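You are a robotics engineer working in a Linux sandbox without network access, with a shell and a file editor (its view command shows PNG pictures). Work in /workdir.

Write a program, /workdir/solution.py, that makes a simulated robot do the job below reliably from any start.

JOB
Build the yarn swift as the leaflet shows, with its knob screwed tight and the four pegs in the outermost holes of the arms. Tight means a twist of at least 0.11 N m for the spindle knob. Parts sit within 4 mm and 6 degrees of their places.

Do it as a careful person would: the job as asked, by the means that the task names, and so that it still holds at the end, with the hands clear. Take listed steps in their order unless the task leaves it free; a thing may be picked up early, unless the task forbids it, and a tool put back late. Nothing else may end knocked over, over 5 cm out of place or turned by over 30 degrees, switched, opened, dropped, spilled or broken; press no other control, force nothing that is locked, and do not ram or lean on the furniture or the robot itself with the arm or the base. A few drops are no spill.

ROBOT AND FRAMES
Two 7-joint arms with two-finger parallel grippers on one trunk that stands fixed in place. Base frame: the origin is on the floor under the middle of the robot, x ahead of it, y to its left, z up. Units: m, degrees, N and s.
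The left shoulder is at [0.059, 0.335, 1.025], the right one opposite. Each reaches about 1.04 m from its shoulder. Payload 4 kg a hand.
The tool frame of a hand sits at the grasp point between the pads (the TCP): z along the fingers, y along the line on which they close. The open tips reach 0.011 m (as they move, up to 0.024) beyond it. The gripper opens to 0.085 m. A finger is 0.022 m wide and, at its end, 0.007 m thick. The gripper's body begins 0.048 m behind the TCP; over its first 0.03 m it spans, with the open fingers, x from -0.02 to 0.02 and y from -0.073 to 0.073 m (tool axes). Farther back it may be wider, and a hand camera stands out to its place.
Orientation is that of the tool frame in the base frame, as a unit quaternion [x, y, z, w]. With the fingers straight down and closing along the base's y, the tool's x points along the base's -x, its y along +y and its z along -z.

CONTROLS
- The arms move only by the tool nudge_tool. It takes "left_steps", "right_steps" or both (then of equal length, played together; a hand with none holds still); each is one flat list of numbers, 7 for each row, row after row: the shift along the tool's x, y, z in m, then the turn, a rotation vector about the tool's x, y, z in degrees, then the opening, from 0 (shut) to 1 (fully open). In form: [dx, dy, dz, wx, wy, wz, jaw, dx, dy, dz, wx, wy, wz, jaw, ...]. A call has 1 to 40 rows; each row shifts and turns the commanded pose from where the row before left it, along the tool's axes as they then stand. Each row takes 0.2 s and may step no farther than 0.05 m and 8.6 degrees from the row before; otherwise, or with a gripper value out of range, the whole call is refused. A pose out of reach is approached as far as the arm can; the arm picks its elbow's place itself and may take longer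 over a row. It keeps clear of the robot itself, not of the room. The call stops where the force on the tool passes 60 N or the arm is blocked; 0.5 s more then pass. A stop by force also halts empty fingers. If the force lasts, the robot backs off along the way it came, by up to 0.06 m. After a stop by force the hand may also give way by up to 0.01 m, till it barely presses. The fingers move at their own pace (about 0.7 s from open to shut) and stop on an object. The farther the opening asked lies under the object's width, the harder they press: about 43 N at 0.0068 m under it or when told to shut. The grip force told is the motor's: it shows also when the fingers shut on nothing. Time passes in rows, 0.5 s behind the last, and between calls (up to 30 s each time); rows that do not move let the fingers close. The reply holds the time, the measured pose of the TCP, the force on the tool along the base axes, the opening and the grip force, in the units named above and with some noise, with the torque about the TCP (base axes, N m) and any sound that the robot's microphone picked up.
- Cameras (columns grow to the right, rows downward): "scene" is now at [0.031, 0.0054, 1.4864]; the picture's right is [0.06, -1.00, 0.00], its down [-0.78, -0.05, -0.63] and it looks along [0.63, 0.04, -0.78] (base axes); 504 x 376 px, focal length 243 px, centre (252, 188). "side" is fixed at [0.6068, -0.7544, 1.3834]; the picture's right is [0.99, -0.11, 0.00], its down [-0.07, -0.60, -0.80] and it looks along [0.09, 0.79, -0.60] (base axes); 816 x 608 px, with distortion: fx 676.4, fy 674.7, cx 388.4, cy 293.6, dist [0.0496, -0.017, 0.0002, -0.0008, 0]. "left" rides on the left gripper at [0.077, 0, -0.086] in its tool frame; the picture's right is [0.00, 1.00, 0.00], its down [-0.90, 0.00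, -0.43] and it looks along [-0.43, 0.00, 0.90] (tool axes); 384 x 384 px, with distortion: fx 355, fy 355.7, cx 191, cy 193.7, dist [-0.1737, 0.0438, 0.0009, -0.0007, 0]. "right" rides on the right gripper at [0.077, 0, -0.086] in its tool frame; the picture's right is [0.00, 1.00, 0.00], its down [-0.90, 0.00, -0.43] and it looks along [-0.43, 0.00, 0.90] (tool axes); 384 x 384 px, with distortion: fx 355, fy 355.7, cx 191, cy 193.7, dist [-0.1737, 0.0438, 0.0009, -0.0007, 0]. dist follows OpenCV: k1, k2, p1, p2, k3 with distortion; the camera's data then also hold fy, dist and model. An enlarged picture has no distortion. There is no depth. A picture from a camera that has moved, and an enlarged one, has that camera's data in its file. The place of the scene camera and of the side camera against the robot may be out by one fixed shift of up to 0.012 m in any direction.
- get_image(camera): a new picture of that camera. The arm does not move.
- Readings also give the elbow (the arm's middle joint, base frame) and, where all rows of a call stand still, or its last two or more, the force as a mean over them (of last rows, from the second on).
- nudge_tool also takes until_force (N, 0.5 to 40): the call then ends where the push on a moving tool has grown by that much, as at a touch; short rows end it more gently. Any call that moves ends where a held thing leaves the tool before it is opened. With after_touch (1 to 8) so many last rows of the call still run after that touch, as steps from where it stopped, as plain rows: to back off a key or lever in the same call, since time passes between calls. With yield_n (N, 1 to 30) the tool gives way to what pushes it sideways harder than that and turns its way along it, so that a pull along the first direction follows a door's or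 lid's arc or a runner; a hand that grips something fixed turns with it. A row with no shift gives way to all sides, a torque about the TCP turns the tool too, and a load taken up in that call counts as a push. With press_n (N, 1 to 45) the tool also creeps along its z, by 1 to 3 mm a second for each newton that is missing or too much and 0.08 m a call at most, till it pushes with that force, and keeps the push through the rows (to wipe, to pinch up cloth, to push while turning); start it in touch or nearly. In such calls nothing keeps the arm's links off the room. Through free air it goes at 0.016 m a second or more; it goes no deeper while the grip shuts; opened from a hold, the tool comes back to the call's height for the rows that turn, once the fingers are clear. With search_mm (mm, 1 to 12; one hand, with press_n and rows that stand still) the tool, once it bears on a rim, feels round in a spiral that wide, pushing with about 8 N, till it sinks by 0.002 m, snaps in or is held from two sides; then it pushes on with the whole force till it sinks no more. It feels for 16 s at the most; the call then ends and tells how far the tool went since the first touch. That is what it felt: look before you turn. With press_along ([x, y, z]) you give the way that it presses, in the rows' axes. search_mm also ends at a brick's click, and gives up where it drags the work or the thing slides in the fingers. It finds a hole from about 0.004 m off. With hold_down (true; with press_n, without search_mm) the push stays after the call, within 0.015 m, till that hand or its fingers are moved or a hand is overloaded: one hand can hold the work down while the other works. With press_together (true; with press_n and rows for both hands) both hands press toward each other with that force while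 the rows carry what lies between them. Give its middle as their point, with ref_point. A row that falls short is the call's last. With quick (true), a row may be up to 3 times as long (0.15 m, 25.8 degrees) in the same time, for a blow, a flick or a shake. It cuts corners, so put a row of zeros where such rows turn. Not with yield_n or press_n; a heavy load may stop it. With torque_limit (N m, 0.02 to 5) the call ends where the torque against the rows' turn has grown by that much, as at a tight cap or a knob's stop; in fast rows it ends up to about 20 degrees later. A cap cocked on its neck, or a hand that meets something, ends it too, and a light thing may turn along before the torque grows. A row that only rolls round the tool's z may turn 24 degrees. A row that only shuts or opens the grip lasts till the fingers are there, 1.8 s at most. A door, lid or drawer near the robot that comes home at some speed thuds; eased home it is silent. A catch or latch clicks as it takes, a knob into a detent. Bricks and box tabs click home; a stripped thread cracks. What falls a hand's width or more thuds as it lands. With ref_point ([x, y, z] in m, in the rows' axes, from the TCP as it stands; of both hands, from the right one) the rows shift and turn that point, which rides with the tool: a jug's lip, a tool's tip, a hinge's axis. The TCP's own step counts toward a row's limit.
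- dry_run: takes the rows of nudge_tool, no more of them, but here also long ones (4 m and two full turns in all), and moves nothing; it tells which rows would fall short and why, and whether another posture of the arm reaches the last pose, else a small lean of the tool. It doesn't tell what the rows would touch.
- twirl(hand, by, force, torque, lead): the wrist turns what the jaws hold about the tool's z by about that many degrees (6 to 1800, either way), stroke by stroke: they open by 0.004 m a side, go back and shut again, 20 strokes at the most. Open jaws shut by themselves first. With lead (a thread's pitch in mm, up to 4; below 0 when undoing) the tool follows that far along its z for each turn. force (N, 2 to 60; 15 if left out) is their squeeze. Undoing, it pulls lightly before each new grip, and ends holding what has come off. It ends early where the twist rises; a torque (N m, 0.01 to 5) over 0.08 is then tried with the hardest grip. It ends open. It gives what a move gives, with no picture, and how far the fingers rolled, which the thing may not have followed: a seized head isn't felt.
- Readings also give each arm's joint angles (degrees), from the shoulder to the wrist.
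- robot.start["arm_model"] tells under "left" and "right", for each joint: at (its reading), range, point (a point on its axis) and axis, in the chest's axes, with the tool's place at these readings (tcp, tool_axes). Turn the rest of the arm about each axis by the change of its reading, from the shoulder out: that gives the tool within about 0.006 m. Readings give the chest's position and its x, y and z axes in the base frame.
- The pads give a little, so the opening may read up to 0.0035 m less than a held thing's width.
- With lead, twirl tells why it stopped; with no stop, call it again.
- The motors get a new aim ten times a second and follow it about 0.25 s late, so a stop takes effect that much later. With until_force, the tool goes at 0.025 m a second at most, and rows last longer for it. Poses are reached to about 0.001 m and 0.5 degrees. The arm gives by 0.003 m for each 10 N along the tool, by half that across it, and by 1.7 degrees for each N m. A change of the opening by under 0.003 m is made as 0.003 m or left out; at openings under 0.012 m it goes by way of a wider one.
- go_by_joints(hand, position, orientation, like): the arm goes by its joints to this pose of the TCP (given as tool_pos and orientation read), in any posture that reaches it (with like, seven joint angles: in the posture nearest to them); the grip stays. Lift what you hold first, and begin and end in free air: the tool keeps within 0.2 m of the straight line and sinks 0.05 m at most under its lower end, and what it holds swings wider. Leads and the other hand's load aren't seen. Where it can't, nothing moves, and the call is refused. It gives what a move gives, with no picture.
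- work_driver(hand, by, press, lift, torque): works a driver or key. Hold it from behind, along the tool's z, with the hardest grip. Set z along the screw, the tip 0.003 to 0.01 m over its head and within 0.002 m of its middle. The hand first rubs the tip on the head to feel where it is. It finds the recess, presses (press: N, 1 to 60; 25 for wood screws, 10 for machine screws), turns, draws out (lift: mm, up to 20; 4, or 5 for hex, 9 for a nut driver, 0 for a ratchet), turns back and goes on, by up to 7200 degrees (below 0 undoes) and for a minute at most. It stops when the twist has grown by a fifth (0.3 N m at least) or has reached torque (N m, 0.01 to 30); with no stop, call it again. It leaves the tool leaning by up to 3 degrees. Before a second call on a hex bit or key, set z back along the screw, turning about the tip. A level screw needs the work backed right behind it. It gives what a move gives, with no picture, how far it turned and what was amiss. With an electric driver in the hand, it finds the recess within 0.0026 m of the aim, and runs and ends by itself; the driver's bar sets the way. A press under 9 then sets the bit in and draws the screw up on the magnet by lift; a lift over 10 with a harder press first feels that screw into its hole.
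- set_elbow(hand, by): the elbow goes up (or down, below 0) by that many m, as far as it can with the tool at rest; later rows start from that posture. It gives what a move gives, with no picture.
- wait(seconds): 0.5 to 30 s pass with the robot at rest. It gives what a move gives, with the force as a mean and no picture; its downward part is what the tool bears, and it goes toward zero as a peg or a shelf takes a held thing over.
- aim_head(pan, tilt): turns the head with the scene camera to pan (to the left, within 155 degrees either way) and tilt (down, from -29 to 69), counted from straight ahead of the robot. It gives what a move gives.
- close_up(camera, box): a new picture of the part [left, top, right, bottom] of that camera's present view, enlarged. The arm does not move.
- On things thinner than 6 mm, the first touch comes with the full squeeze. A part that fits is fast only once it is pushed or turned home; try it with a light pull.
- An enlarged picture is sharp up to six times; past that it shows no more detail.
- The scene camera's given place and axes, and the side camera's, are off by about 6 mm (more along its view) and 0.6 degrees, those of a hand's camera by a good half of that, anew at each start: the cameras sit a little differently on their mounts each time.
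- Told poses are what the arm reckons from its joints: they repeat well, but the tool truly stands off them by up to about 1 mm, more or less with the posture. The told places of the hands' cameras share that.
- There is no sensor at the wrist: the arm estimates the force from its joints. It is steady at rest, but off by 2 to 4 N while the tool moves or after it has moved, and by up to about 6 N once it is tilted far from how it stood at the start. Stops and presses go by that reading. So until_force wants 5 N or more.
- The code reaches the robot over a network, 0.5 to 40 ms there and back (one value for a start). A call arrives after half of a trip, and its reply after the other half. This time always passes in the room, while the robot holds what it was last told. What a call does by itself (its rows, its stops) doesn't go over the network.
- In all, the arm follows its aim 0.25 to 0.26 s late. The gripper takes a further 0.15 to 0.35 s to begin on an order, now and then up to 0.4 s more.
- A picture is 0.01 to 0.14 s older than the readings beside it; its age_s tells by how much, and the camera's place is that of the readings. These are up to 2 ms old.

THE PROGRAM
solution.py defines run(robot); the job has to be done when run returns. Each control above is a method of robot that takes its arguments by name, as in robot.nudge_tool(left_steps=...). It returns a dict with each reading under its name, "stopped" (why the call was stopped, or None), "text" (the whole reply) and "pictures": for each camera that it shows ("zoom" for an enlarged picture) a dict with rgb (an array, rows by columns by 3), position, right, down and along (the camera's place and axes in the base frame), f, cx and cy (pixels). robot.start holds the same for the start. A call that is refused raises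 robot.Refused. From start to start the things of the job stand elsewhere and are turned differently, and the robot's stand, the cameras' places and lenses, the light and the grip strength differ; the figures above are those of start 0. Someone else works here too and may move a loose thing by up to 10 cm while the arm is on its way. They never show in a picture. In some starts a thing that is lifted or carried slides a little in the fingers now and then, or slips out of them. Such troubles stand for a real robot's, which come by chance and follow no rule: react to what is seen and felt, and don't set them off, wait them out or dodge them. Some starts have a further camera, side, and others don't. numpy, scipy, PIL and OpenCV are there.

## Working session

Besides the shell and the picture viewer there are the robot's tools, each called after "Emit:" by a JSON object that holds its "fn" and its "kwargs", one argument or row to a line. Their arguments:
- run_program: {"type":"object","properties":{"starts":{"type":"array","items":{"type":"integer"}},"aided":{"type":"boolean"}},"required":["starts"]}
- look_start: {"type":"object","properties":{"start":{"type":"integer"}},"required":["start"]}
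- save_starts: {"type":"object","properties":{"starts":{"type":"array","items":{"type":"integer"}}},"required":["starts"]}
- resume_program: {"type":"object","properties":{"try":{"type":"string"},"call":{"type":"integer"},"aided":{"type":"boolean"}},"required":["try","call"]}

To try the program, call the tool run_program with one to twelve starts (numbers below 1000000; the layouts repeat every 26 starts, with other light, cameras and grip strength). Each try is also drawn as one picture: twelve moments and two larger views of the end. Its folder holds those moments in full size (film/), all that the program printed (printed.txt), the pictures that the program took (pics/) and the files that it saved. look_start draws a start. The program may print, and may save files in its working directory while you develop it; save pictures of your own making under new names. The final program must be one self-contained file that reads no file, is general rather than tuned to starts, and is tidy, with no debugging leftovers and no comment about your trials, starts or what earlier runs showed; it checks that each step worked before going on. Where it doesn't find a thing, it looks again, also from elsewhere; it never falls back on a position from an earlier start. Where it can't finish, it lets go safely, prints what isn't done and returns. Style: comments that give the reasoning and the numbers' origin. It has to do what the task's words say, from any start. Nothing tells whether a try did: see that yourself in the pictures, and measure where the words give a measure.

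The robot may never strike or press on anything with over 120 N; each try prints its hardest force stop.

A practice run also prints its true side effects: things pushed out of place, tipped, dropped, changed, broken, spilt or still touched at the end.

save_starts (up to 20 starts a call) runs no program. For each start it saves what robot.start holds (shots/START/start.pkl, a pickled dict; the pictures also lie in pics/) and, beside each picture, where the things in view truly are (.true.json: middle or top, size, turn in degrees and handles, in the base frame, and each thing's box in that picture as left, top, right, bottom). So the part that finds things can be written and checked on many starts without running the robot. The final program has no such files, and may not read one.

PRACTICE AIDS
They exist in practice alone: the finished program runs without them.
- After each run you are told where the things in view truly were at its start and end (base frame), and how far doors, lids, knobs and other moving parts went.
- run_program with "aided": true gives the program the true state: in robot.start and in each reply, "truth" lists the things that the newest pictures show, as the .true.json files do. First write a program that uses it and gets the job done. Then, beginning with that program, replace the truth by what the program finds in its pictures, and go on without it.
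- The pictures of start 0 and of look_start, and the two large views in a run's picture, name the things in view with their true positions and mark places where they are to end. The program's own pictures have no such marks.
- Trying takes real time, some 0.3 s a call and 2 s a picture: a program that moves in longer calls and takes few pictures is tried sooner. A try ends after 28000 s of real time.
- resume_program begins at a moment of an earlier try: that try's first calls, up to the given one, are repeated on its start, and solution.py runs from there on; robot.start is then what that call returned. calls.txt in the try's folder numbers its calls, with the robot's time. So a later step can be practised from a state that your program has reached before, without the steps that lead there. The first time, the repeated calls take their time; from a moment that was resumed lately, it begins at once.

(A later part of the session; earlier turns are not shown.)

Emit:
{"fn": "run_program", "kwargs": {
  "starts": [32,38,44,48,45,46,47,39,40,41],
  "aided": true
}}

```text
start 32: the program ran to its end; ended at 1638 s after 1090 calls; force stops 0; side effects: none; picture: runs/044_start32/film.png
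truly, at the start (base frame, m): spindle foot middle [0.697, -0.005, 0.789], turned 125.0 degrees; cross foot middle [0.698, 0.275, 0.758], turned -5.0 degrees; spindle spacer middle [0.541, -0.204, 0.755], turned -95.0 degrees; nylon washer middle [0.735, -0.285, 0.757], turned -90.0 degrees; nylon washer middle [0.795, -0.285, 0.757], turned -90.0 degrees; swift arm middle [0.703, 0.343, 0.755], turned -5.0 degrees; swift arm middle [0.708, 0.409, 0.755], turned -5.0 degrees; yarn peg middle [0.615, -0.205, 0.792], turned -90.0 degrees; yarn peg middle [0.672, -0.205, 0.792], turned -90.0 degrees; yarn peg middle [0.729, -0.205, 0.792], turned -90.0 degrees; yarn peg middle [0.786, -0.205, 0.792], turned -90.0 degrees; spindle knob middle [0.611, -0.262, 0.757], turned -15.0 degrees; peg board middle [0.7, -0.245, 0.751], turned -90.0 degrees
truly, at the end (base frame, m): spindle foot middle [0.638, -0.005, 0.789], turned 93.0 degrees; cross foot middle [0.638, -0.005, 0.752], turned 2.0 degrees; spindle spacer middle [0.637, -0.004, 0.779], turned -95.0 degrees; nylon washer middle [0.637, -0.004, 0.797], turned -95.0 degrees; nylon washer middle [0.638, -0.005, 0.821], turned -101.0 degrees; swift arm middle [0.639, -0.005, 0.809], turned -44.0 degrees; swift arm middle [0.638, -0.004, 0.809], turned 47.0 degrees; yarn peg middle [0.527, 0.103, 0.848], turned -170.0 degrees; yarn peg middle [0.533, -0.118, 0.849], turned 58.0 degrees; yarn peg middle [0.744, 0.109, 0.847], turned 45.0 degrees; yarn peg middle [0.75, -0.113, 0.848], turned -45.0 degrees; spindle knob middle [0.638, -0.005, 0.836], turned -43.0 degrees; arm board middle [0.703, 0.343, 0.743], turned -95.0 degrees; peg board middle [0.7, -0.245, 0.751], turned -90.0 degrees
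truly, parts that move: gift box front wall turns from 90 (shut) to 0 (open) degrees: -0 at the start, -0 to -0 on the way, -0 at the end
drops {'throw': [0.44]}
[455] tightening: it was out of reach
[664] THROWN [0.7  0.12 0.97]
[669] peg: it is no longer where it was
[1089] The swift is built.
calls 1091 clock 1638.3 cpu 67

start 38: the program ran to its end; ended at 2393 s after 1747 calls; force stops 0; side effects: none; picture: runs/044_start38/film.png
truly, at the start (base frame, m): spindle foot middle [0.705, -0.149, 0.789], turned -137.0 degrees; cross foot middle [0.706, 0.182, 0.758], turned 2.0 degrees; spindle spacer middle [0.61, -0.385, 0.761], turned -90.0 degrees; nylon washer middle [0.735, -0.385, 0.757], turned -90.0 degrees; nylon washer middle [0.795, -0.385, 0.757], turned -90.0 degrees; swift arm middle [0.704, 0.25, 0.755], turned 2.0 degrees; swift arm middle [0.701, 0.315, 0.755], turned 2.0 degrees; yarn peg middle [0.615, -0.305, 0.792], turned -90.0 degrees; yarn peg middle [0.672, -0.305, 0.792], turned -90.0 degrees; yarn peg middle [0.729, -0.305, 0.792], turned -90.0 degrees; yarn peg middle [0.786, -0.305, 0.792], turned -90.0 degrees; spindle knob middle [0.535, -0.323, 0.751], turned -56.0 degrees; arm board middle [0.704, 0.25, 0.743], turned -88.0 degrees; peg board middle [0.7, -0.345, 0.751], turned -90.0 degrees
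truly, at the end (base frame, m): spindle foot middle [0.635, -0.03, 0.789], turned -91.0 degrees; cross foot middle [0.635, -0.03, 0.752], turned -1.0 degrees; spindle spacer middle [0.636, -0.03, 0.779], turned -77.0 degrees; nylon washer middle [0.636, -0.03, 0.797], turned -47.0 degrees; nylon washer middle [0.635, -0.029, 0.821], turned 68.0 degrees; swift arm middle [0.635, -0.029, 0.809], turned 127.0 degrees; swift arm middle [0.635, -0.029, 0.809], turned -142.0 degrees; yarn peg middle [0.615, -0.305, 0.792], turned -90.0 degrees; yarn peg middle [0.672, -0.305, 0.792], turned -90.0 degrees; yarn peg middle [0.729, -0.305, 0.792], turned -90.0 degrees; yarn peg middle [0.786, -0.305, 0.792], turned -90.0 degrees; spindle knob middle [0.535, -0.323, 0.751], turned -56.0 degrees; peg board middle [0.7, -0.345, 0.751], turned -90.0 degrees; arm board middle [0.704, 0.249, 0.743], turned -88.0 degrees
drops {'spacer': [0.8], 'peg': [0.56, 0.0, 0.0, 0.3]}
[158] sound thud
[158] DROPPED at [ 0.62 -0.09  0.9 ]
[159] spacer: it slipped out of the fingers
[546] knob: it is nowhere to be seen
[655] knob: it is nowhere to be seen
[764] knob: it is nowhere to be seen
[873] knob: it is nowhere to be seen
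[982] knob: it is nowhere to be seen
[1091] knob: it is nowhere to be seen
[1200] knob: it is nowhere to be seen
[1309] knob: it is nowhere to be seen
[1418] knob: it is nowhere to be seen
[1527] knob: it is nowhere to be seen
[1636] knob: it is nowhere to be seen
[1745] knob: it is nowhere to be seen
[1745] Gave up at: knob. Not built in: 1 x knob, 4 x peg.
calls 1748 clock 2392.8 cpu 148

start 44: the program ran to its end; ended at 2725 s after 1911 calls; force stops 0; side effects: none; picture: runs/044_start44/film.png
truly, at the start (base frame, m): spindle foot middle [0.712, 0.071, 0.789], turned -179.0 degrees; cross foot middle [0.713, 0.227, 0.758], turned -178.0 degrees; spindle spacer middle [0.566, -0.342, 0.759], turned -78.0 degrees; nylon washer middle [0.735, -0.335, 0.757], turned -90.0 degrees; nylon washer middle [0.795, -0.335, 0.757], turned -90.0 degrees; swift arm middle [0.705, 0.3, 0.755], turned 0.0 degrees; swift arm middle [0.705, 0.366, 0.755], turned 0.0 degrees; yarn peg middle [0.615, -0.255, 0.792], turned -90.0 degrees; yarn peg middle [0.672, -0.255, 0.792], turned -90.0 degrees; yarn peg middle [0.729, -0.255, 0.792], turned -90.0 degrees; yarn peg middle [0.786, -0.255, 0.792], turned -90.0 degrees; spindle knob middle [0.684, -0.343, 0.757], turned 73.0 degrees; arm board middle [0.705, 0.3, 0.743], turned -90.0 degrees; peg board middle [0.7, -0.295, 0.751], turned -90.0 degrees
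truly, at the end (base frame, m): spindle foot middle [0.635, -0.029, 0.789], turned -91.0 degrees; cross foot middle [0.635, -0.029, 0.752], turned 178.0 degrees; spindle spacer middle [0.635, -0.029, 0.779], turned -77.0 degrees; nylon washer middle [0.635, -0.029, 0.797], turned -77.0 degrees; nylon washer middle [0.634, -0.029, 0.821], turned -47.0 degrees; swift arm middle [0.634, -0.029, 0.809], turned 11.0 degrees; swift arm middle [0.634, -0.029, 0.809], turned 102.0 degrees; yarn peg middle [0.787, 0.001, 0.848], turned 163.0 degrees; yarn peg middle [0.783, -0.144, 0.748], turned 13.0 degrees; yarn peg middle [0.482, -0.058, 0.848], turned 42.0 degrees; yarn peg middle [0.602, 0.123, 0.847], turned -23.0 degrees; spindle knob middle [0.635, -0.029, 0.836], turned 72.0 degrees; arm board middle [0.705, 0.3, 0.743], turned -90.0 degrees; peg board middle [0.7, -0.295, 0.751], turned -90.0 degrees
 grip it
[1003]   fetch peg [ 780.3 -135.4  748.3] tilt 90.0 q 0.98 | err [-2.7  8.6 -7. ] tilt 90 yaw 103
[1024] peg: the fingers had no room to grip it
[1070]   fetch peg [688.3 163.1 748.3] tilt 90.0 q 0.99 | err [-6.7  5.1 -6.9] tilt 90 yaw 134
[1086] peg: the fingers had no room to grip it
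[1129]   fetch peg [ 780.3 -136.5  748. ] tilt 90.0 q 1.00 | err [-2.7  7.5 -7.2] tilt 90 yaw 103
[1148] peg: the fingers had no room to grip it
[1191]   fetch peg [ 780.6 -136.6  748. ] tilt 90.0 q 0.99 | err [-2.4  7.4 -7.2] tilt 90 yaw 103
[1229] peg: the fingers had no room to grip it
[1274]   fetch peg [688.4 162.6 748.2] tilt 90.0 q 0.99 | err [-6.6  4.6 -7.1] tilt 90 yaw 134
[1387]   fetch peg [ 780.7 -135.9  748.1] tilt 90.0 q 0.97 | err [-2.3  8.1 -7.1] tilt 90 yaw 103
[1408] peg: the fingers had no room to grip it
[1458]   fetch peg [ 780.7 -136.1  748. ] tilt 90.0 q 0.99 | err [-2.3  7.9 -7.2] tilt 90 yaw 103
[1458] peg: the fingers had no room to grip it
[1503]   fetch peg [ 780.7 -136.1  748. ] tilt 90.0 q 0.99 | err [-2.3  7.9 -7.3] tilt 90 yaw 103
[1503] peg: the fingers had no room to grip it
[1548]   fetch peg [ 780.7 -136.   748.2] tilt 90.0 q 0.99 | err [-2.3  8.  -7. ] tilt 90 yaw 103
[1548] peg: the fingers had no room to grip it
[1593]   fetch peg [ 780.8 -136.1  748. ] tilt 90.0 q 1.00 | err [-2.2  7.9 -7.3] tilt 90 yaw 103
[1593] peg: the fingers had no room to grip it
[1638]   fetch peg [ 780.4 -136.   748.1] tilt 90.0 q 1.00 | err [-2.6  8.  -7.1] tilt 90 yaw 103
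[1638] peg: the fingers had no room to grip it
[1683]   fetch peg [ 780.3 -135.8  748.1] tilt 90.0 q 1.00 | err [-2.7  8.2 -7.2] tilt 90 yaw 103
[1683] peg: the fingers had no room to grip it
[1728]   fetch peg [ 780.2 -136.   748.1] tilt 90.0 q 1.00 | err [-2.8  8.  -7.2] tilt 90 yaw 103
[1728] peg: the fingers had no room to grip it
[1773]   fetch peg [ 780.9 -136.1  748. ] tilt 90.0 q 1.00 | err [-2.1  7.9 -7.2] tilt 90 yaw 103
[1773] peg: the fingers had no room to grip it
[1818]   fetch peg [ 780.6 -136.1  748. ] tilt 90.0 q 0.99 | err [-2.4  7.9 -7.3] tilt 90 yaw 103
[1818] peg: the fingers had no room to grip it
[1863]   fetch peg [ 780.7 -135.6  748. ] tilt 90.0 q 0.98 | err [-2.3  8.4 -7.3] tilt 90 yaw 103
[1863] peg: the fingers had no room to grip it
[1908]   fetch peg [ 780.7 -136.   748. ] tilt 90.0 q 0.99 | err [-2.3  8.  -7.2] tilt 90 yaw 103
[1908] peg: the fingers had no room to grip it
[1908] Gave up at: peg. Not built in: 1 x peg.
calls 1912 clock 2724.7 cpu 134

start 48: the program ran to its end; ended at 1815 s after 1320 calls; force stops 0; side effects: none; picture: runs/044_start48/film.png
truly, at the start (base frame, m): spindle foot middle [0.683, -0.05, 0.789], turned -93.0 degrees; cross foot middle [0.702, 0.233, 0.758], turned 1.0 degrees; spindle spacer middle [0.61, -0.335, 0.761], turned -90.0 degrees; nylon washer middle [0.735, -0.335, 0.757], turned -90.0 degrees; nylon washer middle [0.795, -0.335, 0.757], turned -90.0 degrees; swift arm middle [0.701, 0.301, 0.755], turned 1.0 degrees; swift arm middle [0.7, 0.367, 0.755], turned 1.0 degrees; yarn peg middle [0.615, -0.255, 0.792], turned -90.0 degrees; yarn peg middle [0.672, -0.255, 0.792], turned -90.0 degrees; yarn peg middle [0.729, -0.255, 0.792], turned -90.0 degrees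; yarn peg middle [0.786, -0.255, 0.792], turned -90.0 degrees; spindle knob middle [0.533, -0.266, 0.751], turned 88.0 degrees; peg board middle [0.7, -0.295, 0.751], turned -90.0 degrees
truly, at the end (base frame, m): spindle foot middle [0.636, -0.029, 0.789], turned -89.0 degrees; cross foot middle [0.636, -0.028, 0.752], turned 1.0 degrees; spindle spacer middle [0.636, -0.029, 0.779], turned -72.0 degrees; nylon washer middle [0.636, -0.029, 0.797], turned -72.0 degrees; nylon washer middle [0.636, -0.029, 0.821], turned 158.0 degrees; swift arm middle [0.637, -0.029, 0.809], turned -134.0 degrees; swift arm middle [0.637, -0.029, 0.809], turned -45.0 degrees; yarn peg middle [0.529, -0.14, 0.847], turned 154.0 degrees; yarn peg middle [0.682, 0.062, 0.748], turned 30.0 degrees; yarn peg middle [0.775, -0.115, 0.748], turned 161.0 degrees; yarn peg middle [0.698, -0.447, 0.748], turned 0.0 degrees; spindle knob middle [0.636, -0.029, 0.836], turned 119.0 degrees; peg board middle [0.7, -0.295, 0.751], turned -90.0 degrees; arm board middle [0.701, 0.301, 0.743], turned -89.0 degrees
drops {'throw': [0.79]}
[687] THROWN [0.75 0.05 0.96]
[779] last look: it is no longer where it was
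[1096]   fetch peg [691.4  92.  757.8] tilt 74.3 q 0.85 | err [ 5.4  2.  -9.4] tilt 106 yaw 23
[1135] peg: it slipped out of the fingers
[1151] peg: the right hand fell short of its aim
[1164] peg: the right hand fell short of its aim
[1177] peg: the right hand fell short of its aim
[1190] peg: the right hand fell short of its aim
[1203] peg: the right hand fell short of its aim
[1216] peg: the right hand fell short of its aim
[1229] peg: the right hand fell short of its aim
[1242] peg: the right hand fell short of its aim
[1255] peg: the right hand fell short of its aim
[1268] peg: the right hand fell short of its aim
[1281] peg: the right hand fell short of its aim
[1281] Gave up at: peg. Not built in: 1 x peg.
[1294] leaving: the right hand fell short of its aim
[1307] leaving: the right hand fell short of its aim
[1320] leaving: the right hand fell short of its aim
calls 1321 clock 1815.1 cpu 79

start 45: the program ran to its end; ended at 2002 s after 1473 calls; force stops 0; side effects: none; picture: runs/044_start45/film.png
truly, at the start (base frame, m): spindle foot middle [0.68, 0.033, 0.789], turned -44.0 degrees; cross foot middle [0.693, 0.28, 0.758], turned 2.0 degrees; spindle spacer middle [0.535, -0.216, 0.755], turned 161.0 degrees; nylon washer middle [0.735, -0.285, 0.757], turned -90.0 degrees; nylon washer middle [0.795, -0.285, 0.757], turned -90.0 degrees; swift arm middle [0.66, 0.344, 0.755], turned 5.0 degrees; swift arm middle [0.688, 0.414, 0.755], turned 2.0 degrees; yarn peg middle [0.615, -0.205, 0.792], turned -90.0 degrees; yarn peg middle [0.672, -0.205, 0.792], turned -90.0 degrees; yarn peg middle [0.729, -0.205, 0.792], turned -90.0 degrees; yarn peg middle [0.786, -0.205, 0.792], turned -90.0 degrees; spindle knob middle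 [0.672, -0.285, 0.757], turned 0.0 degrees; peg board middle [0.7, -0.245, 0.751], turned -90.0 degrees; arm board middle [0.69, 0.348, 0.743], turned -88.0 degrees
truly, at the end (base frame, m): spindle foot middle [0.634, -0.01, 0.789], turned -100.0 degrees; cross foot middle [0.634, -0.01, 0.752], turned -10.0 degrees; spindle spacer middle [0.634, -0.01, 0.779], turned 155.0 degrees; nylon washer middle [0.634, -0.01, 0.797], turned -85.0 degrees; nylon washer middle [0.633, -0.009, 0.821], turned -117.0 degrees; swift arm middle [0.633, -0.01, 0.809], turned -56.0 degrees; swift arm middle [0.633, -0.01, 0.809], turned 35.0 degrees; yarn peg middle [0.759, 0.08, 0.848], turned 99.0 degrees; yarn peg middle [0.507, -0.099, 0.847], turned 27.0 degrees; yarn peg middle [0.547, 0.119, 0.848], turned 68.0 degrees; yarn peg middle [0.72, -0.138, 0.848], turned 135.0 degrees; spindle knob middle [0.634, -0.01, 0.836], turned -18.0 degrees; arm board middle [0.69, 0.348, 0.743], turned -88.0 degrees; peg board middle [0.703, -0.232, 0.751], turned -87.0 degrees
drops {'throw': [0.33]}
[642] THROWN [0.74 0.11 0.97]
[647] peg: it is no longer where it was
[799]   fetch peg [725.3 160.7 748.9] tilt 90.0 q 0.94 | err [-6.7  5.7 -6.4] tilt 90 yaw 134
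[1045] peg: it slipped out of the fingers
[1096]   fetch peg [838.1 -16.9 747.9] tilt 90.0 q 0.89 | err [ 7.1  0.1 -7.3] tilt 90 yaw -9
[1116] peg: it slipped out of the fingers
[1172]   fetch peg [859.9 -21.1 748.1] tilt 90.0 q 0.88 | err [ 6.9  0.9 -7.2] tilt 90 yaw -9
[1472] The swift is built.
calls 1474 clock 2001.8 cpu 87

start 46: the program ran to its end; ended at 1746 s after 1194 calls; force stops 0; side effects: none; picture: runs/044_start46/film.png
truly, at the start (base frame, m): spindle foot middle [0.706, -0.007, 0.789], turned 98.0 degrees; cross foot middle [0.705, 0.182, 0.758], turned 0.0 degrees; spindle spacer middle [0.609, -0.356, 0.761], turned -107.0 degrees; nylon washer middle [0.735, -0.385, 0.757], turned -90.0 degrees; nylon washer middle [0.795, -0.385, 0.757], turned -90.0 degrees; swift arm middle [0.705, 0.25, 0.755], turned 0.0 degrees; swift arm middle [0.705, 0.316, 0.755], turned 0.0 degrees; yarn peg middle [0.615, -0.305, 0.792], turned -90.0 degrees; yarn peg middle [0.672, -0.305, 0.792], turned -90.0 degrees; yarn peg middle [0.729, -0.305, 0.792], turned -90.0 degrees; yarn peg middle [0.786, -0.305, 0.792], turned -90.0 degrees; spindle knob middle [0.552, -0.285, 0.751], turned 10.0 degrees; peg board middle [0.7, -0.345, 0.751], turned -90.0 degrees; arm board middle [0.705, 0.25, 0.743], turned -90.0 degrees
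truly, at the end (base frame, m): spindle foot middle [0.635, -0.03, 0.789], turned 91.0 degrees; cross foot middle [0.635, -0.03, 0.752], turned 0.0 degrees; spindle spacer middle [0.634, -0.031, 0.779], turned 178.0 degrees; nylon washer middle [0.634, -0.031, 0.797], turned -92.0 degrees; nylon washer middle [0.635, -0.03, 0.821], turned 75.0 degrees; swift arm middle [0.635, -0.029, 0.809], turned 135.0 degrees; swift arm middle [0.635, -0.029, 0.809], turned -134.0 degrees; yarn peg middle [0.527, -0.14, 0.849], turned 43.0 degrees; yarn peg middle [0.524, 0.081, 0.848], turned -29.0 degrees; yarn peg middle [0.743, 0.082, 0.847], turned 46.0 degrees; yarn peg middle [0.745, -0.138, 0.848], turned -118.0 degrees; spindle knob middle [0.634, -0.03, 0.836], turned 12.0 degrees; peg board middle [0.7, -0.345, 0.751], turned -90.0 degrees; arm board middle [0.705, 0.25, 0.743], turned -90.0 degrees
drops {'spacer': [0.35], 'peg': [0.66, 0.0, 0.0, 0.21]}
[162] sound thud
[162] DROPPED at [ 0.61 -0.24  0.9 ]
[163] spacer: it slipped out of the fingers
[557] DROPPED at [ 0.7  -0.19  0.87]
[558] peg: it slipped out of the fingers
[744]   fetch peg [ 758.1 -169.9  747.9] tilt 90.0 q 0.98 | err [ 5.1  3.1 -7.3] tilt 90 yaw 20
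[762] peg: the fingers had no room to grip it
[805]   fetch peg [ 758.  -169.7  748. ] tilt 90.0 q 0.96 | err [ 5.   3.3 -7.2] tilt 90 yaw 20
[838] DROPPED at [ 0.7  -0.23  0.82]
[839] peg: it slipped out of the fingers
[965]   fetch peg [ 694.  -250.4  748. ] tilt 90.0 q 0.97 | err [ 6.  -1.4 -7.3] tilt 90 yaw -14
[1000] peg: it is no longer where it was
[1193] The swift is built.
calls 1195 clock 1746.5 cpu 85

start 47: the program ran to its end; ended at 1516 s after 1102 calls; force stops 0; side effects: ys spacer on the floor; picture: runs/044_start47/film.png
truly, at the start (base frame, m): spindle foot middle [0.73, 0.071, 0.789], turned 130.0 degrees; cross foot middle [0.701, 0.278, 0.758], turned -2.0 degrees; spindle spacer middle [0.562, -0.22, 0.758], turned 71.0 degrees; nylon washer middle [0.735, -0.285, 0.757], turned -90.0 degrees; nylon washer middle [0.795, -0.285, 0.757], turned -90.0 degrees; swift arm middle [0.754, 0.339, 0.755], turned -177.0 degrees; swift arm middle [0.705, 0.412, 0.755], turned -2.0 degrees; yarn peg middle [0.615, -0.205, 0.792], turned -90.0 degrees; yarn peg middle [0.672, -0.205, 0.792], turned -90.0 degrees; yarn peg middle [0.729, -0.205, 0.792], turned -90.0 degrees; yarn peg middle [0.786, -0.205, 0.792], turned -90.0 degrees; spindle knob middle [0.678, -0.265, 0.757], turned 114.0 degrees; peg board middle [0.7, -0.245, 0.751], turned -90.0 degrees; arm board middle [0.703, 0.346, 0.743], turned -92.0 degrees
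truly, at the end (base frame, m): spindle foot middle [0.636, -0.004, 0.789], turned 90.0 degrees; cross foot middle [0.636, -0.004, 0.752], turned 0.0 degrees; spindle spacer middle [0.259, 0.046, 0.017], turned 122.0 degrees; nylon washer middle [0.735, -0.285, 0.757], turned -90.0 degrees; nylon washer middle [0.795, -0.285, 0.757], turned -90.0 degrees; swift arm middle [0.754, 0.339, 0.755], turned -178.0 degrees; swift arm middle [0.705, 0.412, 0.755], turned -2.0 degrees; yarn peg middle [0.615, -0.205, 0.792], turned -90.0 degrees; yarn peg middle [0.672, -0.205, 0.792], turned -90.0 degrees; yarn peg middle [0.729, -0.205, 0.792], turned -90.0 degrees; yarn peg middle [0.786, -0.205, 0.792], turned -90.0 degrees; spindle knob middle [0.678, -0.265, 0.757], turned 114.0 degrees; arm board middle [0.703, 0.346, 0.743], turned -92.0 degrees; peg board middle [0.7, -0.245, 0.751], turned -90.0 degrees
drops {'spacer': [0.66], 'peg': [0.39, 0.0, 0.0, 0.53]}
[109] cross foot: it slipped out of the fingers
[160] cross foot: it slipped out of the fingers
[209] cross foot: it slipped out of the fingers
[289]   fetch spacer [ 560.7 -219.9  758.9] tilt 12.8 q 0.94 | err [-1.3  0.1  0.9] tilt 13 yaw -180
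[313] sound thud, thud
[313] DROPPED at [ 0.61 -0.07  0.9 ]
[314] spacer: it slipped out of the fingers
[389] spacer: it is nowhere to be seen
[460] spacer: it is nowhere to be seen
[531] spacer: it is nowhere to be seen
[602] spacer: it is nowhere to be seen
[673] spacer: it is nowhere to be seen
[744] spacer: it is nowhere to be seen
[815] spacer: it is nowhere to be seen
[886] spacer: it is nowhere to be seen
[957] spacer: it is nowhere to be seen
[1028] spacer: it is nowhere to be seen
[1099] spacer: it is nowhere to be seen
[1099] Gave up at: spacer. Not built in: 2 x arm, 1 x spacer, 2 x washer, 1 x knob, 4 x peg.
calls 1103 clock 1515.9 cpu 194

start 39: the program ran to its end; ended at 2282 s after 1745 calls; force stops 0; side effects: none; picture: runs/044_start39/film.png
truly, at the start (base frame, m): spindle foot middle [0.698, -0.164, 0.789], turned 172.0 degrees; cross foot middle [0.713, 0.178, 0.758], turned 172.0 degrees; spindle spacer middle [0.536, -0.341, 0.755], turned 61.0 degrees; nylon washer middle [0.735, -0.385, 0.757], turned -90.0 degrees; nylon washer middle [0.795, -0.385, 0.757], turned -90.0 degrees; swift arm middle [0.686, 0.25, 0.755], turned 0.0 degrees; swift arm middle [0.687, 0.316, 0.755], turned 0.0 degrees; yarn peg middle [0.615, -0.305, 0.792], turned -90.0 degrees; yarn peg middle [0.672, -0.305, 0.792], turned -90.0 degrees; yarn peg middle [0.729, -0.305, 0.792], turned -90.0 degrees; yarn peg middle [0.786, -0.305, 0.792], turned -90.0 degrees; spindle knob middle [0.667, -0.346, 0.757], turned -92.0 degrees; arm board middle [0.686, 0.25, 0.743], turned -90.0 degrees
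truly, at the end (base frame, m): spindle foot middle [0.634, -0.029, 0.789], turned -90.0 degrees; cross foot middle [0.634, -0.029, 0.752], turned 179.0 degrees; spindle spacer middle [0.633, -0.029, 0.779], turned 62.0 degrees; nylon washer middle [0.633, -0.029, 0.797], turned -88.0 degrees; nylon washer middle [0.633, -0.029, 0.821], turned 115.0 degrees; swift arm middle [0.633, -0.029, 0.809], turned 175.0 degrees; swift arm middle [0.633, -0.029, 0.809], turned -96.0 degrees; yarn peg middle [0.55, -0.505, 0.748], turned 148.0 degrees; yarn peg middle [0.478, -0.015, 0.848], turned 90.0 degrees; yarn peg middle [0.649, 0.126, 0.846], turned 86.0 degrees; yarn peg middle [0.752, -0.154, 0.785], turned -90.0 degrees; spindle knob middle [0.633, -0.029, 0.836], turned 178.0 degrees; peg board middle [0.7, -0.345, 0.751], turned -90.0 degrees; arm board middle [0.686, 0.25, 0.743], turned -90.0 degrees
drops {'spacer': [0.24], 'peg': [0.56, 0.0, 0.0, 0.24]}
[159] DROPPED at [ 0.55 -0.27  0.82]
[160] spacer: it slipped out of the fingers
[291] arm: it is no longer where it was
[459] washer: it is not on its seat
[574] DROPPED at [ 0.69 -0.21  0.87]
[575] peg: it slipped out of the fingers
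[764]   fetch peg [ 761.5 -189.9  748.6] tilt 90.0 q 0.95 | err [ 5.5  0.1 -6.7] tilt 90 yaw 7
[785] peg: the fingers had no room to grip it
[831]   fetch peg [ 761.6 -189.7  749. ] tilt 90.0 q 0.95 | err [ 5.6  0.3 -6.2] tilt 90 yaw 7
[866] DROPPED at [ 0.7  -0.24  0.81]
[867] peg: it slipped out of the fingers
[942] peg: the arm is not where it was
[1023] peg: the arm is not where it was
[1076]   fetch peg [ 704.7 -213.4  748. ] tilt 90.0 q 0.93 | err [ 5.7 -2.4 -7.2] tilt 90 yaw -13
[1158] peg: it is no longer where it was
[1198]   fetch peg [ 508.5 -447.3  749.5] tilt 90.0 q 0.89 | err [-7.5 -5.3 -5.7] tilt 90 yaw -138
[1244] peg: it is no longer where it was
[1314] peg: the arm is not where it was
[1394] peg: the arm is not where it was
[1445]   fetch peg [ 643.6 -609.   748.7] tilt 90.0 q 0.95 | err [-6.4 -6.  -6.5] tilt 90 yaw -127
[1497] peg: it is no longer where it was
[1537]   fetch peg [ 559.  -490.7  748.7] tilt 90.0 q 0.95 | err [-6.  -6.7 -6.5] tilt 90 yaw -120
[1583] peg: it is no longer where it was
[1653] peg: the arm is not where it was
[1733] peg: the arm is not where it was
[1733] Gave up at: peg. Not built in: 2 x peg.
calls 1746 clock 2282.3 cpu 124

start 40: the program ran to its end; ended at 2247 s after 1493 calls; force stops 0; side effects: none; picture: runs/044_start40/film.png
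truly, at the start (base frame, m): spindle foot middle [0.726, 0.078, 0.789], turned -160.0 degrees; cross foot middle [0.7, 0.328, 0.758], turned 0.0 degrees; spindle spacer middle [0.549, -0.235, 0.755], turned -74.0 degrees; nylon washer middle [0.735, -0.235, 0.757], turned -90.0 degrees; nylon washer middle [0.795, -0.235, 0.757], turned -90.0 degrees; swift arm middle [0.7, 0.396, 0.755], turned 0.0 degrees; swift arm middle [0.7, 0.462, 0.755], turned 0.0 degrees; yarn peg middle [0.615, -0.155, 0.792], turned -90.0 degrees; yarn peg middle [0.672, -0.155, 0.792], turned -90.0 degrees; yarn peg middle [0.729, -0.155, 0.792], turned -90.0 degrees; yarn peg middle [0.786, -0.155, 0.792], turned -90.0 degrees; spindle knob middle [0.544, -0.162, 0.751], turned -113.0 degrees; peg board middle [0.7, -0.195, 0.751], turned -90.0 degrees; arm board middle [0.7, 0.396, 0.743], turned -90.0 degrees
truly, at the end (base frame, m): spindle foot middle [0.632, 0.054, 0.789], turned -90.0 degrees; cross foot middle [0.633, 0.054, 0.752], turned 0.0 degrees; spindle spacer middle [0.632, 0.054, 0.779], turned -72.0 degrees; nylon washer middle [0.632, 0.054, 0.797], turned -102.0 degrees; nylon washer middle [0.632, 0.054, 0.821], turned -103.0 degrees; swift arm middle [0.632, 0.054, 0.809], turned -45.0 degrees; swift arm middle [0.632, 0.054, 0.809], turned 47.0 degrees; yarn peg middle [0.742, -0.055, 0.848], turned 30.0 degrees; yarn peg middle [0.737, 0.167, 0.849], turned -149.0 degrees; yarn peg middle [0.525, -0.06, 0.847], turned -75.0 degrees; yarn peg middle [0.522, 0.163, 0.848], turned 88.0 degrees; spindle knob middle [0.632, 0.054, 0.836], turned -9.0 degrees; arm board middle [0.7, 0.396, 0.743], turned -90.0 degrees; peg board middle [0.7, -0.195, 0.751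], turned -90.0 degrees
drops {'lay knob': [-1], 'peg': [0.0, 0.27]}
[421] LAID knob [ 0.55 -0.25  0.75] 180 0
[421] knob: laid
[447]   fetch knob [ 542.7 -246.6  753.9] tilt 0.0 q 0.79 | err [-2.3 -0.6  2.9] tilt 180 yaw -158
[693] DROPPED at [ 0.69 -0.13  0.87]
[694] peg: it slipped out of the fingers
[970] peg: it is nowhere to be seen
[1022]   fetch peg [725.1 -26.  748.5] tilt 90.0 q 0.94 | err [-4.9  6.  -6.7] tilt 90 yaw 119
[1041] peg: the fingers had no room to grip it
[1099]   fetch peg [725.  -27.1 748.5] tilt 90.0 q 0.96 | err [-5.   4.9 -6.8] tilt 90 yaw 119
[1139] peg: the fingers had no room to grip it
[1267] peg: it is nowhere to be seen
[1319]   fetch peg [724.8 -26.8 753.5] tilt 81.3 q 0.89 | err [-5.2  5.2 -1.7] tilt 90 yaw 120
[1492] The swift is built.
calls 1494 clock 2247.1 cpu 116

start 41: the program ran to its end; ended at 2272 s after 1513 calls; force stops 0; side effects: none; picture: runs/044_start41/film.png
truly, at the start (base frame, m): spindle foot middle [0.712, -0.017, 0.789], turned 84.0 degrees; cross foot middle [0.687, 0.229, 0.758], turned -3.0 degrees; spindle spacer middle [0.535, -0.253, 0.755], turned -82.0 degrees; nylon washer middle [0.735, -0.335, 0.757], turned -90.0 degrees; nylon washer middle [0.795, -0.335, 0.757], turned -90.0 degrees; swift arm middle [0.748, 0.301, 0.755], turned 176.0 degrees; swift arm middle [0.694, 0.363, 0.755], turned -3.0 degrees; yarn peg middle [0.615, -0.255, 0.792], turned -90.0 degrees; yarn peg middle [0.672, -0.255, 0.792], turned -90.0 degrees; yarn peg middle [0.729, -0.255, 0.792], turned -90.0 degrees; yarn peg middle [0.786, -0.255, 0.792], turned -90.0 degrees; spindle knob middle [0.583, -0.327, 0.757], turned 95.0 degrees; peg board middle [0.7, -0.295, 0.751], turned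 -90.0 degrees; arm board middle [0.69, 0.297, 0.743], turned -93.0 degrees
truly, at the end (base frame, m): spindle foot middle [0.61, -0.062, 0.789], turned 95.0 degrees; cross foot middle [0.611, -0.061, 0.752], turned 4.0 degrees; spindle spacer middle [0.61, -0.062, 0.779], turned -71.0 degrees; nylon washer middle [0.61, -0.062, 0.797], turned -71.0 degrees; nylon washer middle [0.611, -0.062, 0.821], turned 74.0 degrees; swift arm middle [0.61, -0.062, 0.809], turned -42.0 degrees; swift arm middle [0.61, -0.062, 0.809], turned -131.0 degrees; yarn peg middle [0.494, 0.042, 0.848], turned -61.0 degrees; yarn peg middle [0.711, 0.054, 0.848], turned 179.0 degrees; yarn peg middle [0.725, -0.166, 0.848], turned 139.0 degrees; yarn peg middle [0.509, -0.18, 0.847], turned -85.0 degrees; spindle knob middle [0.61, -0.062, 0.836], turned 101.0 degrees; arm board middle [0.69, 0.297, 0.743], turned -93.0 degrees; peg board middle [0.7, -0.295, 0.751], turned -90.0 degrees
drops {'throw': [0.71]}
[246] sound thud
[246] arm: it slipped out of the fingers
[727] THROWN [0.73 0.05 0.96]
[1021]   fetch peg [785.1   3.4 749.4] tilt 90.0 q 0.97 | err [ 4.1 -4.6 -5.8] tilt 90 yaw -38
[1042] peg: the fingers had no room to grip it
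[1100]   fetch peg [785.1   3.5 749.2] tilt 90.0 q 0.95 | err [ 4.1 -4.5 -6. ] tilt 90 yaw -38
[1135] peg: the fingers had no room to grip it
[1187]   fetch peg [785.4   3.7 749.4] tilt 90.0 q 0.91 | err [ 4.4 -4.3 -5.8] tilt 90 yaw -38
[1208] peg: the fingers had no room to grip it
[1258]   fetch peg [785.    3.5 749.3] tilt 90.0 q 0.97 | err [ 4.  -4.5 -5.9] tilt 90 yaw -38
[1304] peg: stopped in row 2 (left hand): the arm was blocked (hand on the other arm); the commanded pose is now the measured one
[1308] peg: stopped in row 2 (left hand): the arm was blocked (hand on the other arm); the commanded pose is now the measured one
[1364]   fetch peg [ 554.1 -341.5  748.2] tilt 90.0 q 0.96 | err [-0.9 -7.5 -7. ] tilt 90 yaw -90
[1512] The swift is built.
calls 1514 clock 2272.4 cpu 98
```

```bash
cd /workdir; cat dev/d.sh; cat dev/show.py; grep "stock" runs/044_start38/detail.txt | head -24 | cut -c1-200
```

```text
#!/bin/bash
# d.sh run from to [exclude-regex]
awk -F'[][ ]' -v a=$2 -v b=$3 '$2>=a && $2<=b' /workdir/runs/$1/detail.txt | grep -Ev "${4:-feel True}" | sed -E 's/ +/ /g; s/\[ /[/g; s/ \]/]/g; s/ [0-9]+s\]/]/' | cut -c1-${W:-165}
# usage: show.py rundir call... -> pics/m.png ; lists calls when given a range a:b with -l
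import sys,pickle,cv2,numpy as np
d=sys.argv[1]; log=pickle.load(open(f'/workdir/runs/{d}/log.pkl','rb'))
args=sys.argv[2:]; listing='-l' in args; args=[a for a in args if a!='-l']
calls=[]
for a in args:
    if ':' in a: x,y=a.split(':'); calls+=range(int(x),min(int(y)+1,len(log)))
    else: calls.append(int(a))
ims=[]
for c in calls:
    n,kw,r=log[c]
    if listing:
        h='left' if ('left_steps' in kw or kw.get('hand')=='left' or kw.get('camera')=='left') else 'right'
        print(c,n,h,f"{r.get('clock',0):.1f}",r.get(h+'_tool_pos'),r.get(h+'_opening'),r.get(h+'_force'),{k:(len(v)//7 if 'steps' in k else v) for k,v in kw.items() if k not in('hand','camera','like','orientation')},(r.get('stopped') or '')[:40],[r[k] for k in r if 'sound' in k])
    if n in('close_up','get_image'):
        for k,v in r['pictures'].items():
            im=cv2.imdecode(v['rgb'],1)[...,::-1]; im=cv2.resize(im,(384,384)).copy(); cv2.putText(im,str(c),(4,18),0,.6,(0,0,255),2); ims.append(im)
if ims:
    cols=min(4,len(ims)); ims+=[ims[0]*0]*(-len(ims)%cols)
    cv2.imwrite('/workdir/pics/m.png',np.vstack([np.hstack(ims[i:i+cols]) for i in range(0,len(ims),cols)]))
[21 33s]   stock arm703,249 armv700,315
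[27 38s]   stock crov706,182 arm703,250 armv700,316
[36 52s]   stock spi704,-150 crov706,182 arm703,250 armv700,316 peg808,-337/90 peg611,-335/90(0.67) peg677,-335/90(0.66) peg741,-333/90(0.60)
[41 59s]   stock spi704,-150 crov706,182 arm703,250 armv700,316 spa608,-385 was733,-385 was793,-385 kno533,-322 peg614,-305 peg728,-305 peg786,-305 peg671,-305
[47 66s]   stock spi704,-151 crov706,182 arm703,250 armv700,316 spa608,-385 was733,-385 was793,-385 kno533,-322 peg614,-305 peg728,-305 peg786,-305 peg671,-305
[88 122s]   stock crov705,183 arm703,251 armv700,316 spa608,-385 was733,-385 was793,-385 kno533,-322 peg614,-305 peg728,-305 peg786,-305 peg671,-305
[140 201s]   stock arm703,251 armv700,316 spa609,-386 was733,-386 was792,-386 kno532,-322 peg614,-305 peg729,-305 peg672,-304 peg786,-305
[165 237s]   stock arm703,251 armv700,316 was733,-386 was792,-386 kno532,-322 peg614,-305 peg729,-305 peg672,-304 peg786,-305
[183 259s]   stock armv700,315 arm703,249 was733,-386 was792,-386 kno532,-322 peg614,-305 peg729,-305 peg672,-304 peg786,-305
[188 264s]   stock arm703,249 armv700,316 spa626,-89 was733,-386 was792,-386 kno532,-322 peg614,-305 peg729,-305 peg672,-304 peg786,-305
[198 278s]   stock arm703,249 armv700,316 spa626,-89(0.36) was733,-386 was792,-386 kno532,-322 peg614,-305 peg729,-305 peg672,-304 peg786,-305
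[203 287s]   stock arm703,249 armv700,316 spa626,-89(0.36) was733,-385 was792,-385 kno531,-323 peg729,-305 peg787,-305 peg672,-305 peg614,-304
[209 294s]   stock arm703,249 armv700,316 spa626,-90 was733,-385 was792,-385 kno531,-323 peg729,-305 peg787,-305 peg672,-305 peg614,-304
[263 388s]   stock arm703,249 armv700,316 was734,-385 was794,-385 kno528,-321 peg728,-304 peg786,-304 peg670,-303 peg612,-303
[310 450s]   stock arm703,249 armv700,316 was794,-385 kno528,-321 peg728,-304 peg786,-304 peg670,-303 peg612,-303
[361 520s]   stock armv699,315 was794,-385 kno528,-321 peg728,-304 peg786,-304 peg670,-303 peg612,-303
[415 615s]   stock was793,-385 kno527,-321 peg728,-304 peg785,-305 peg669,-303 peg611,-303(0.73)
[459 669s]   stock kno527,-321(0.39) peg730,-305 peg785,-305 peg673,-305 peg614,-305
[467 679s]   stock kno527,-321(0.39) peg730,-305 peg785,-305 peg673,-305 peg614,-305
[470 684s]   stock kno527,-321(0.39) peg730,-305 peg785,-305 peg673,-305 peg614,-305
[476 694s]   stock kno527,-321(0.39) peg730,-305 peg785,-305 peg673,-305 peg614,-305
[482 700s]   stock kno532,-322 peg729,-305 peg787,-305 peg671,-304 peg613,-304
[489 706s]   stock kno532,-322(0.37) peg787,-305 peg730,-305 peg673,-305 peg614,-305
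[493 710s]   stock kno533,-321 peg787,-305 peg730,-305 peg673,-305 peg614,-305
```

```bash
cd /workdir && wc -l src/*.py && ls dev runs | head -120 && cat dev/build.sh
```

```text
  353 src/a_parts.py
  315 src/b_vision.py
  205 src/c_hand.py
  186 src/d_table.py
  505 src/e_handler.py
  366 src/f_builder.py
 1930 total
dev:
build.sh
calls.py
cfg.py
d.sh
data.py
dbg.py
drop.py
e1.py
e2.py
e3.py
e4.py
e5.py
e6.py
e7.py
e8.py
e9.py
ed.py
h1.py
h2.py
h3.py
last.sh
lay.py
lib0.py
mk.sh
mont.py
mount.pkl
mount2.pkl
mount3.pkl
mount4.pkl
pegs.py
rec.pkl
rec2.pkl
replay.py
res.py
rnd.py
sheet.py
show.py
sol.py
src_v1
src_v2
src_v3
src_v4
src_v5
src_v6
t1.py
t10.py
t11.py
t12.py
t13.py
t14.py
t2.py
t3.py
t3b.py
t4.py
t5.py
t6.py
t7.py
t8.py
t9.py
u1.py
u2.py
u3.py
u4.py
u5.py
u6.py
u7.py
v0.py
v0b.py
v1.py
v2.py
v3.py
v4.py
v5.py
v6.py
viz.py
w1.py
w2.py
w3.py
w4.py
w5.py
w6.py
w7.py
x1.py
x2.py
x3.py
x4.py
x5.py
x6.py

runs:
003_start0
004_start0
005_start0
006_start0
007_start0
008_start0
009_start0
010_start0
011_start0
012_start0
013_start1
013_start11
013_start15
013_start18
013_start2
013_start21
013_start5
013_start6
013_start8
013_start9
014_start0
015_start0
016_start0
017_start0
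018_start0
019_start0
020_start0
020_start6
020_start9
#!/bin/bash
cd /workdir; cat src/[a-z]_*.py > dev/sol.py
if [ -n "$1" ]; then cat dev/sol.py "$@" > solution.py; else cp dev/sol.py solution.py; fi
```

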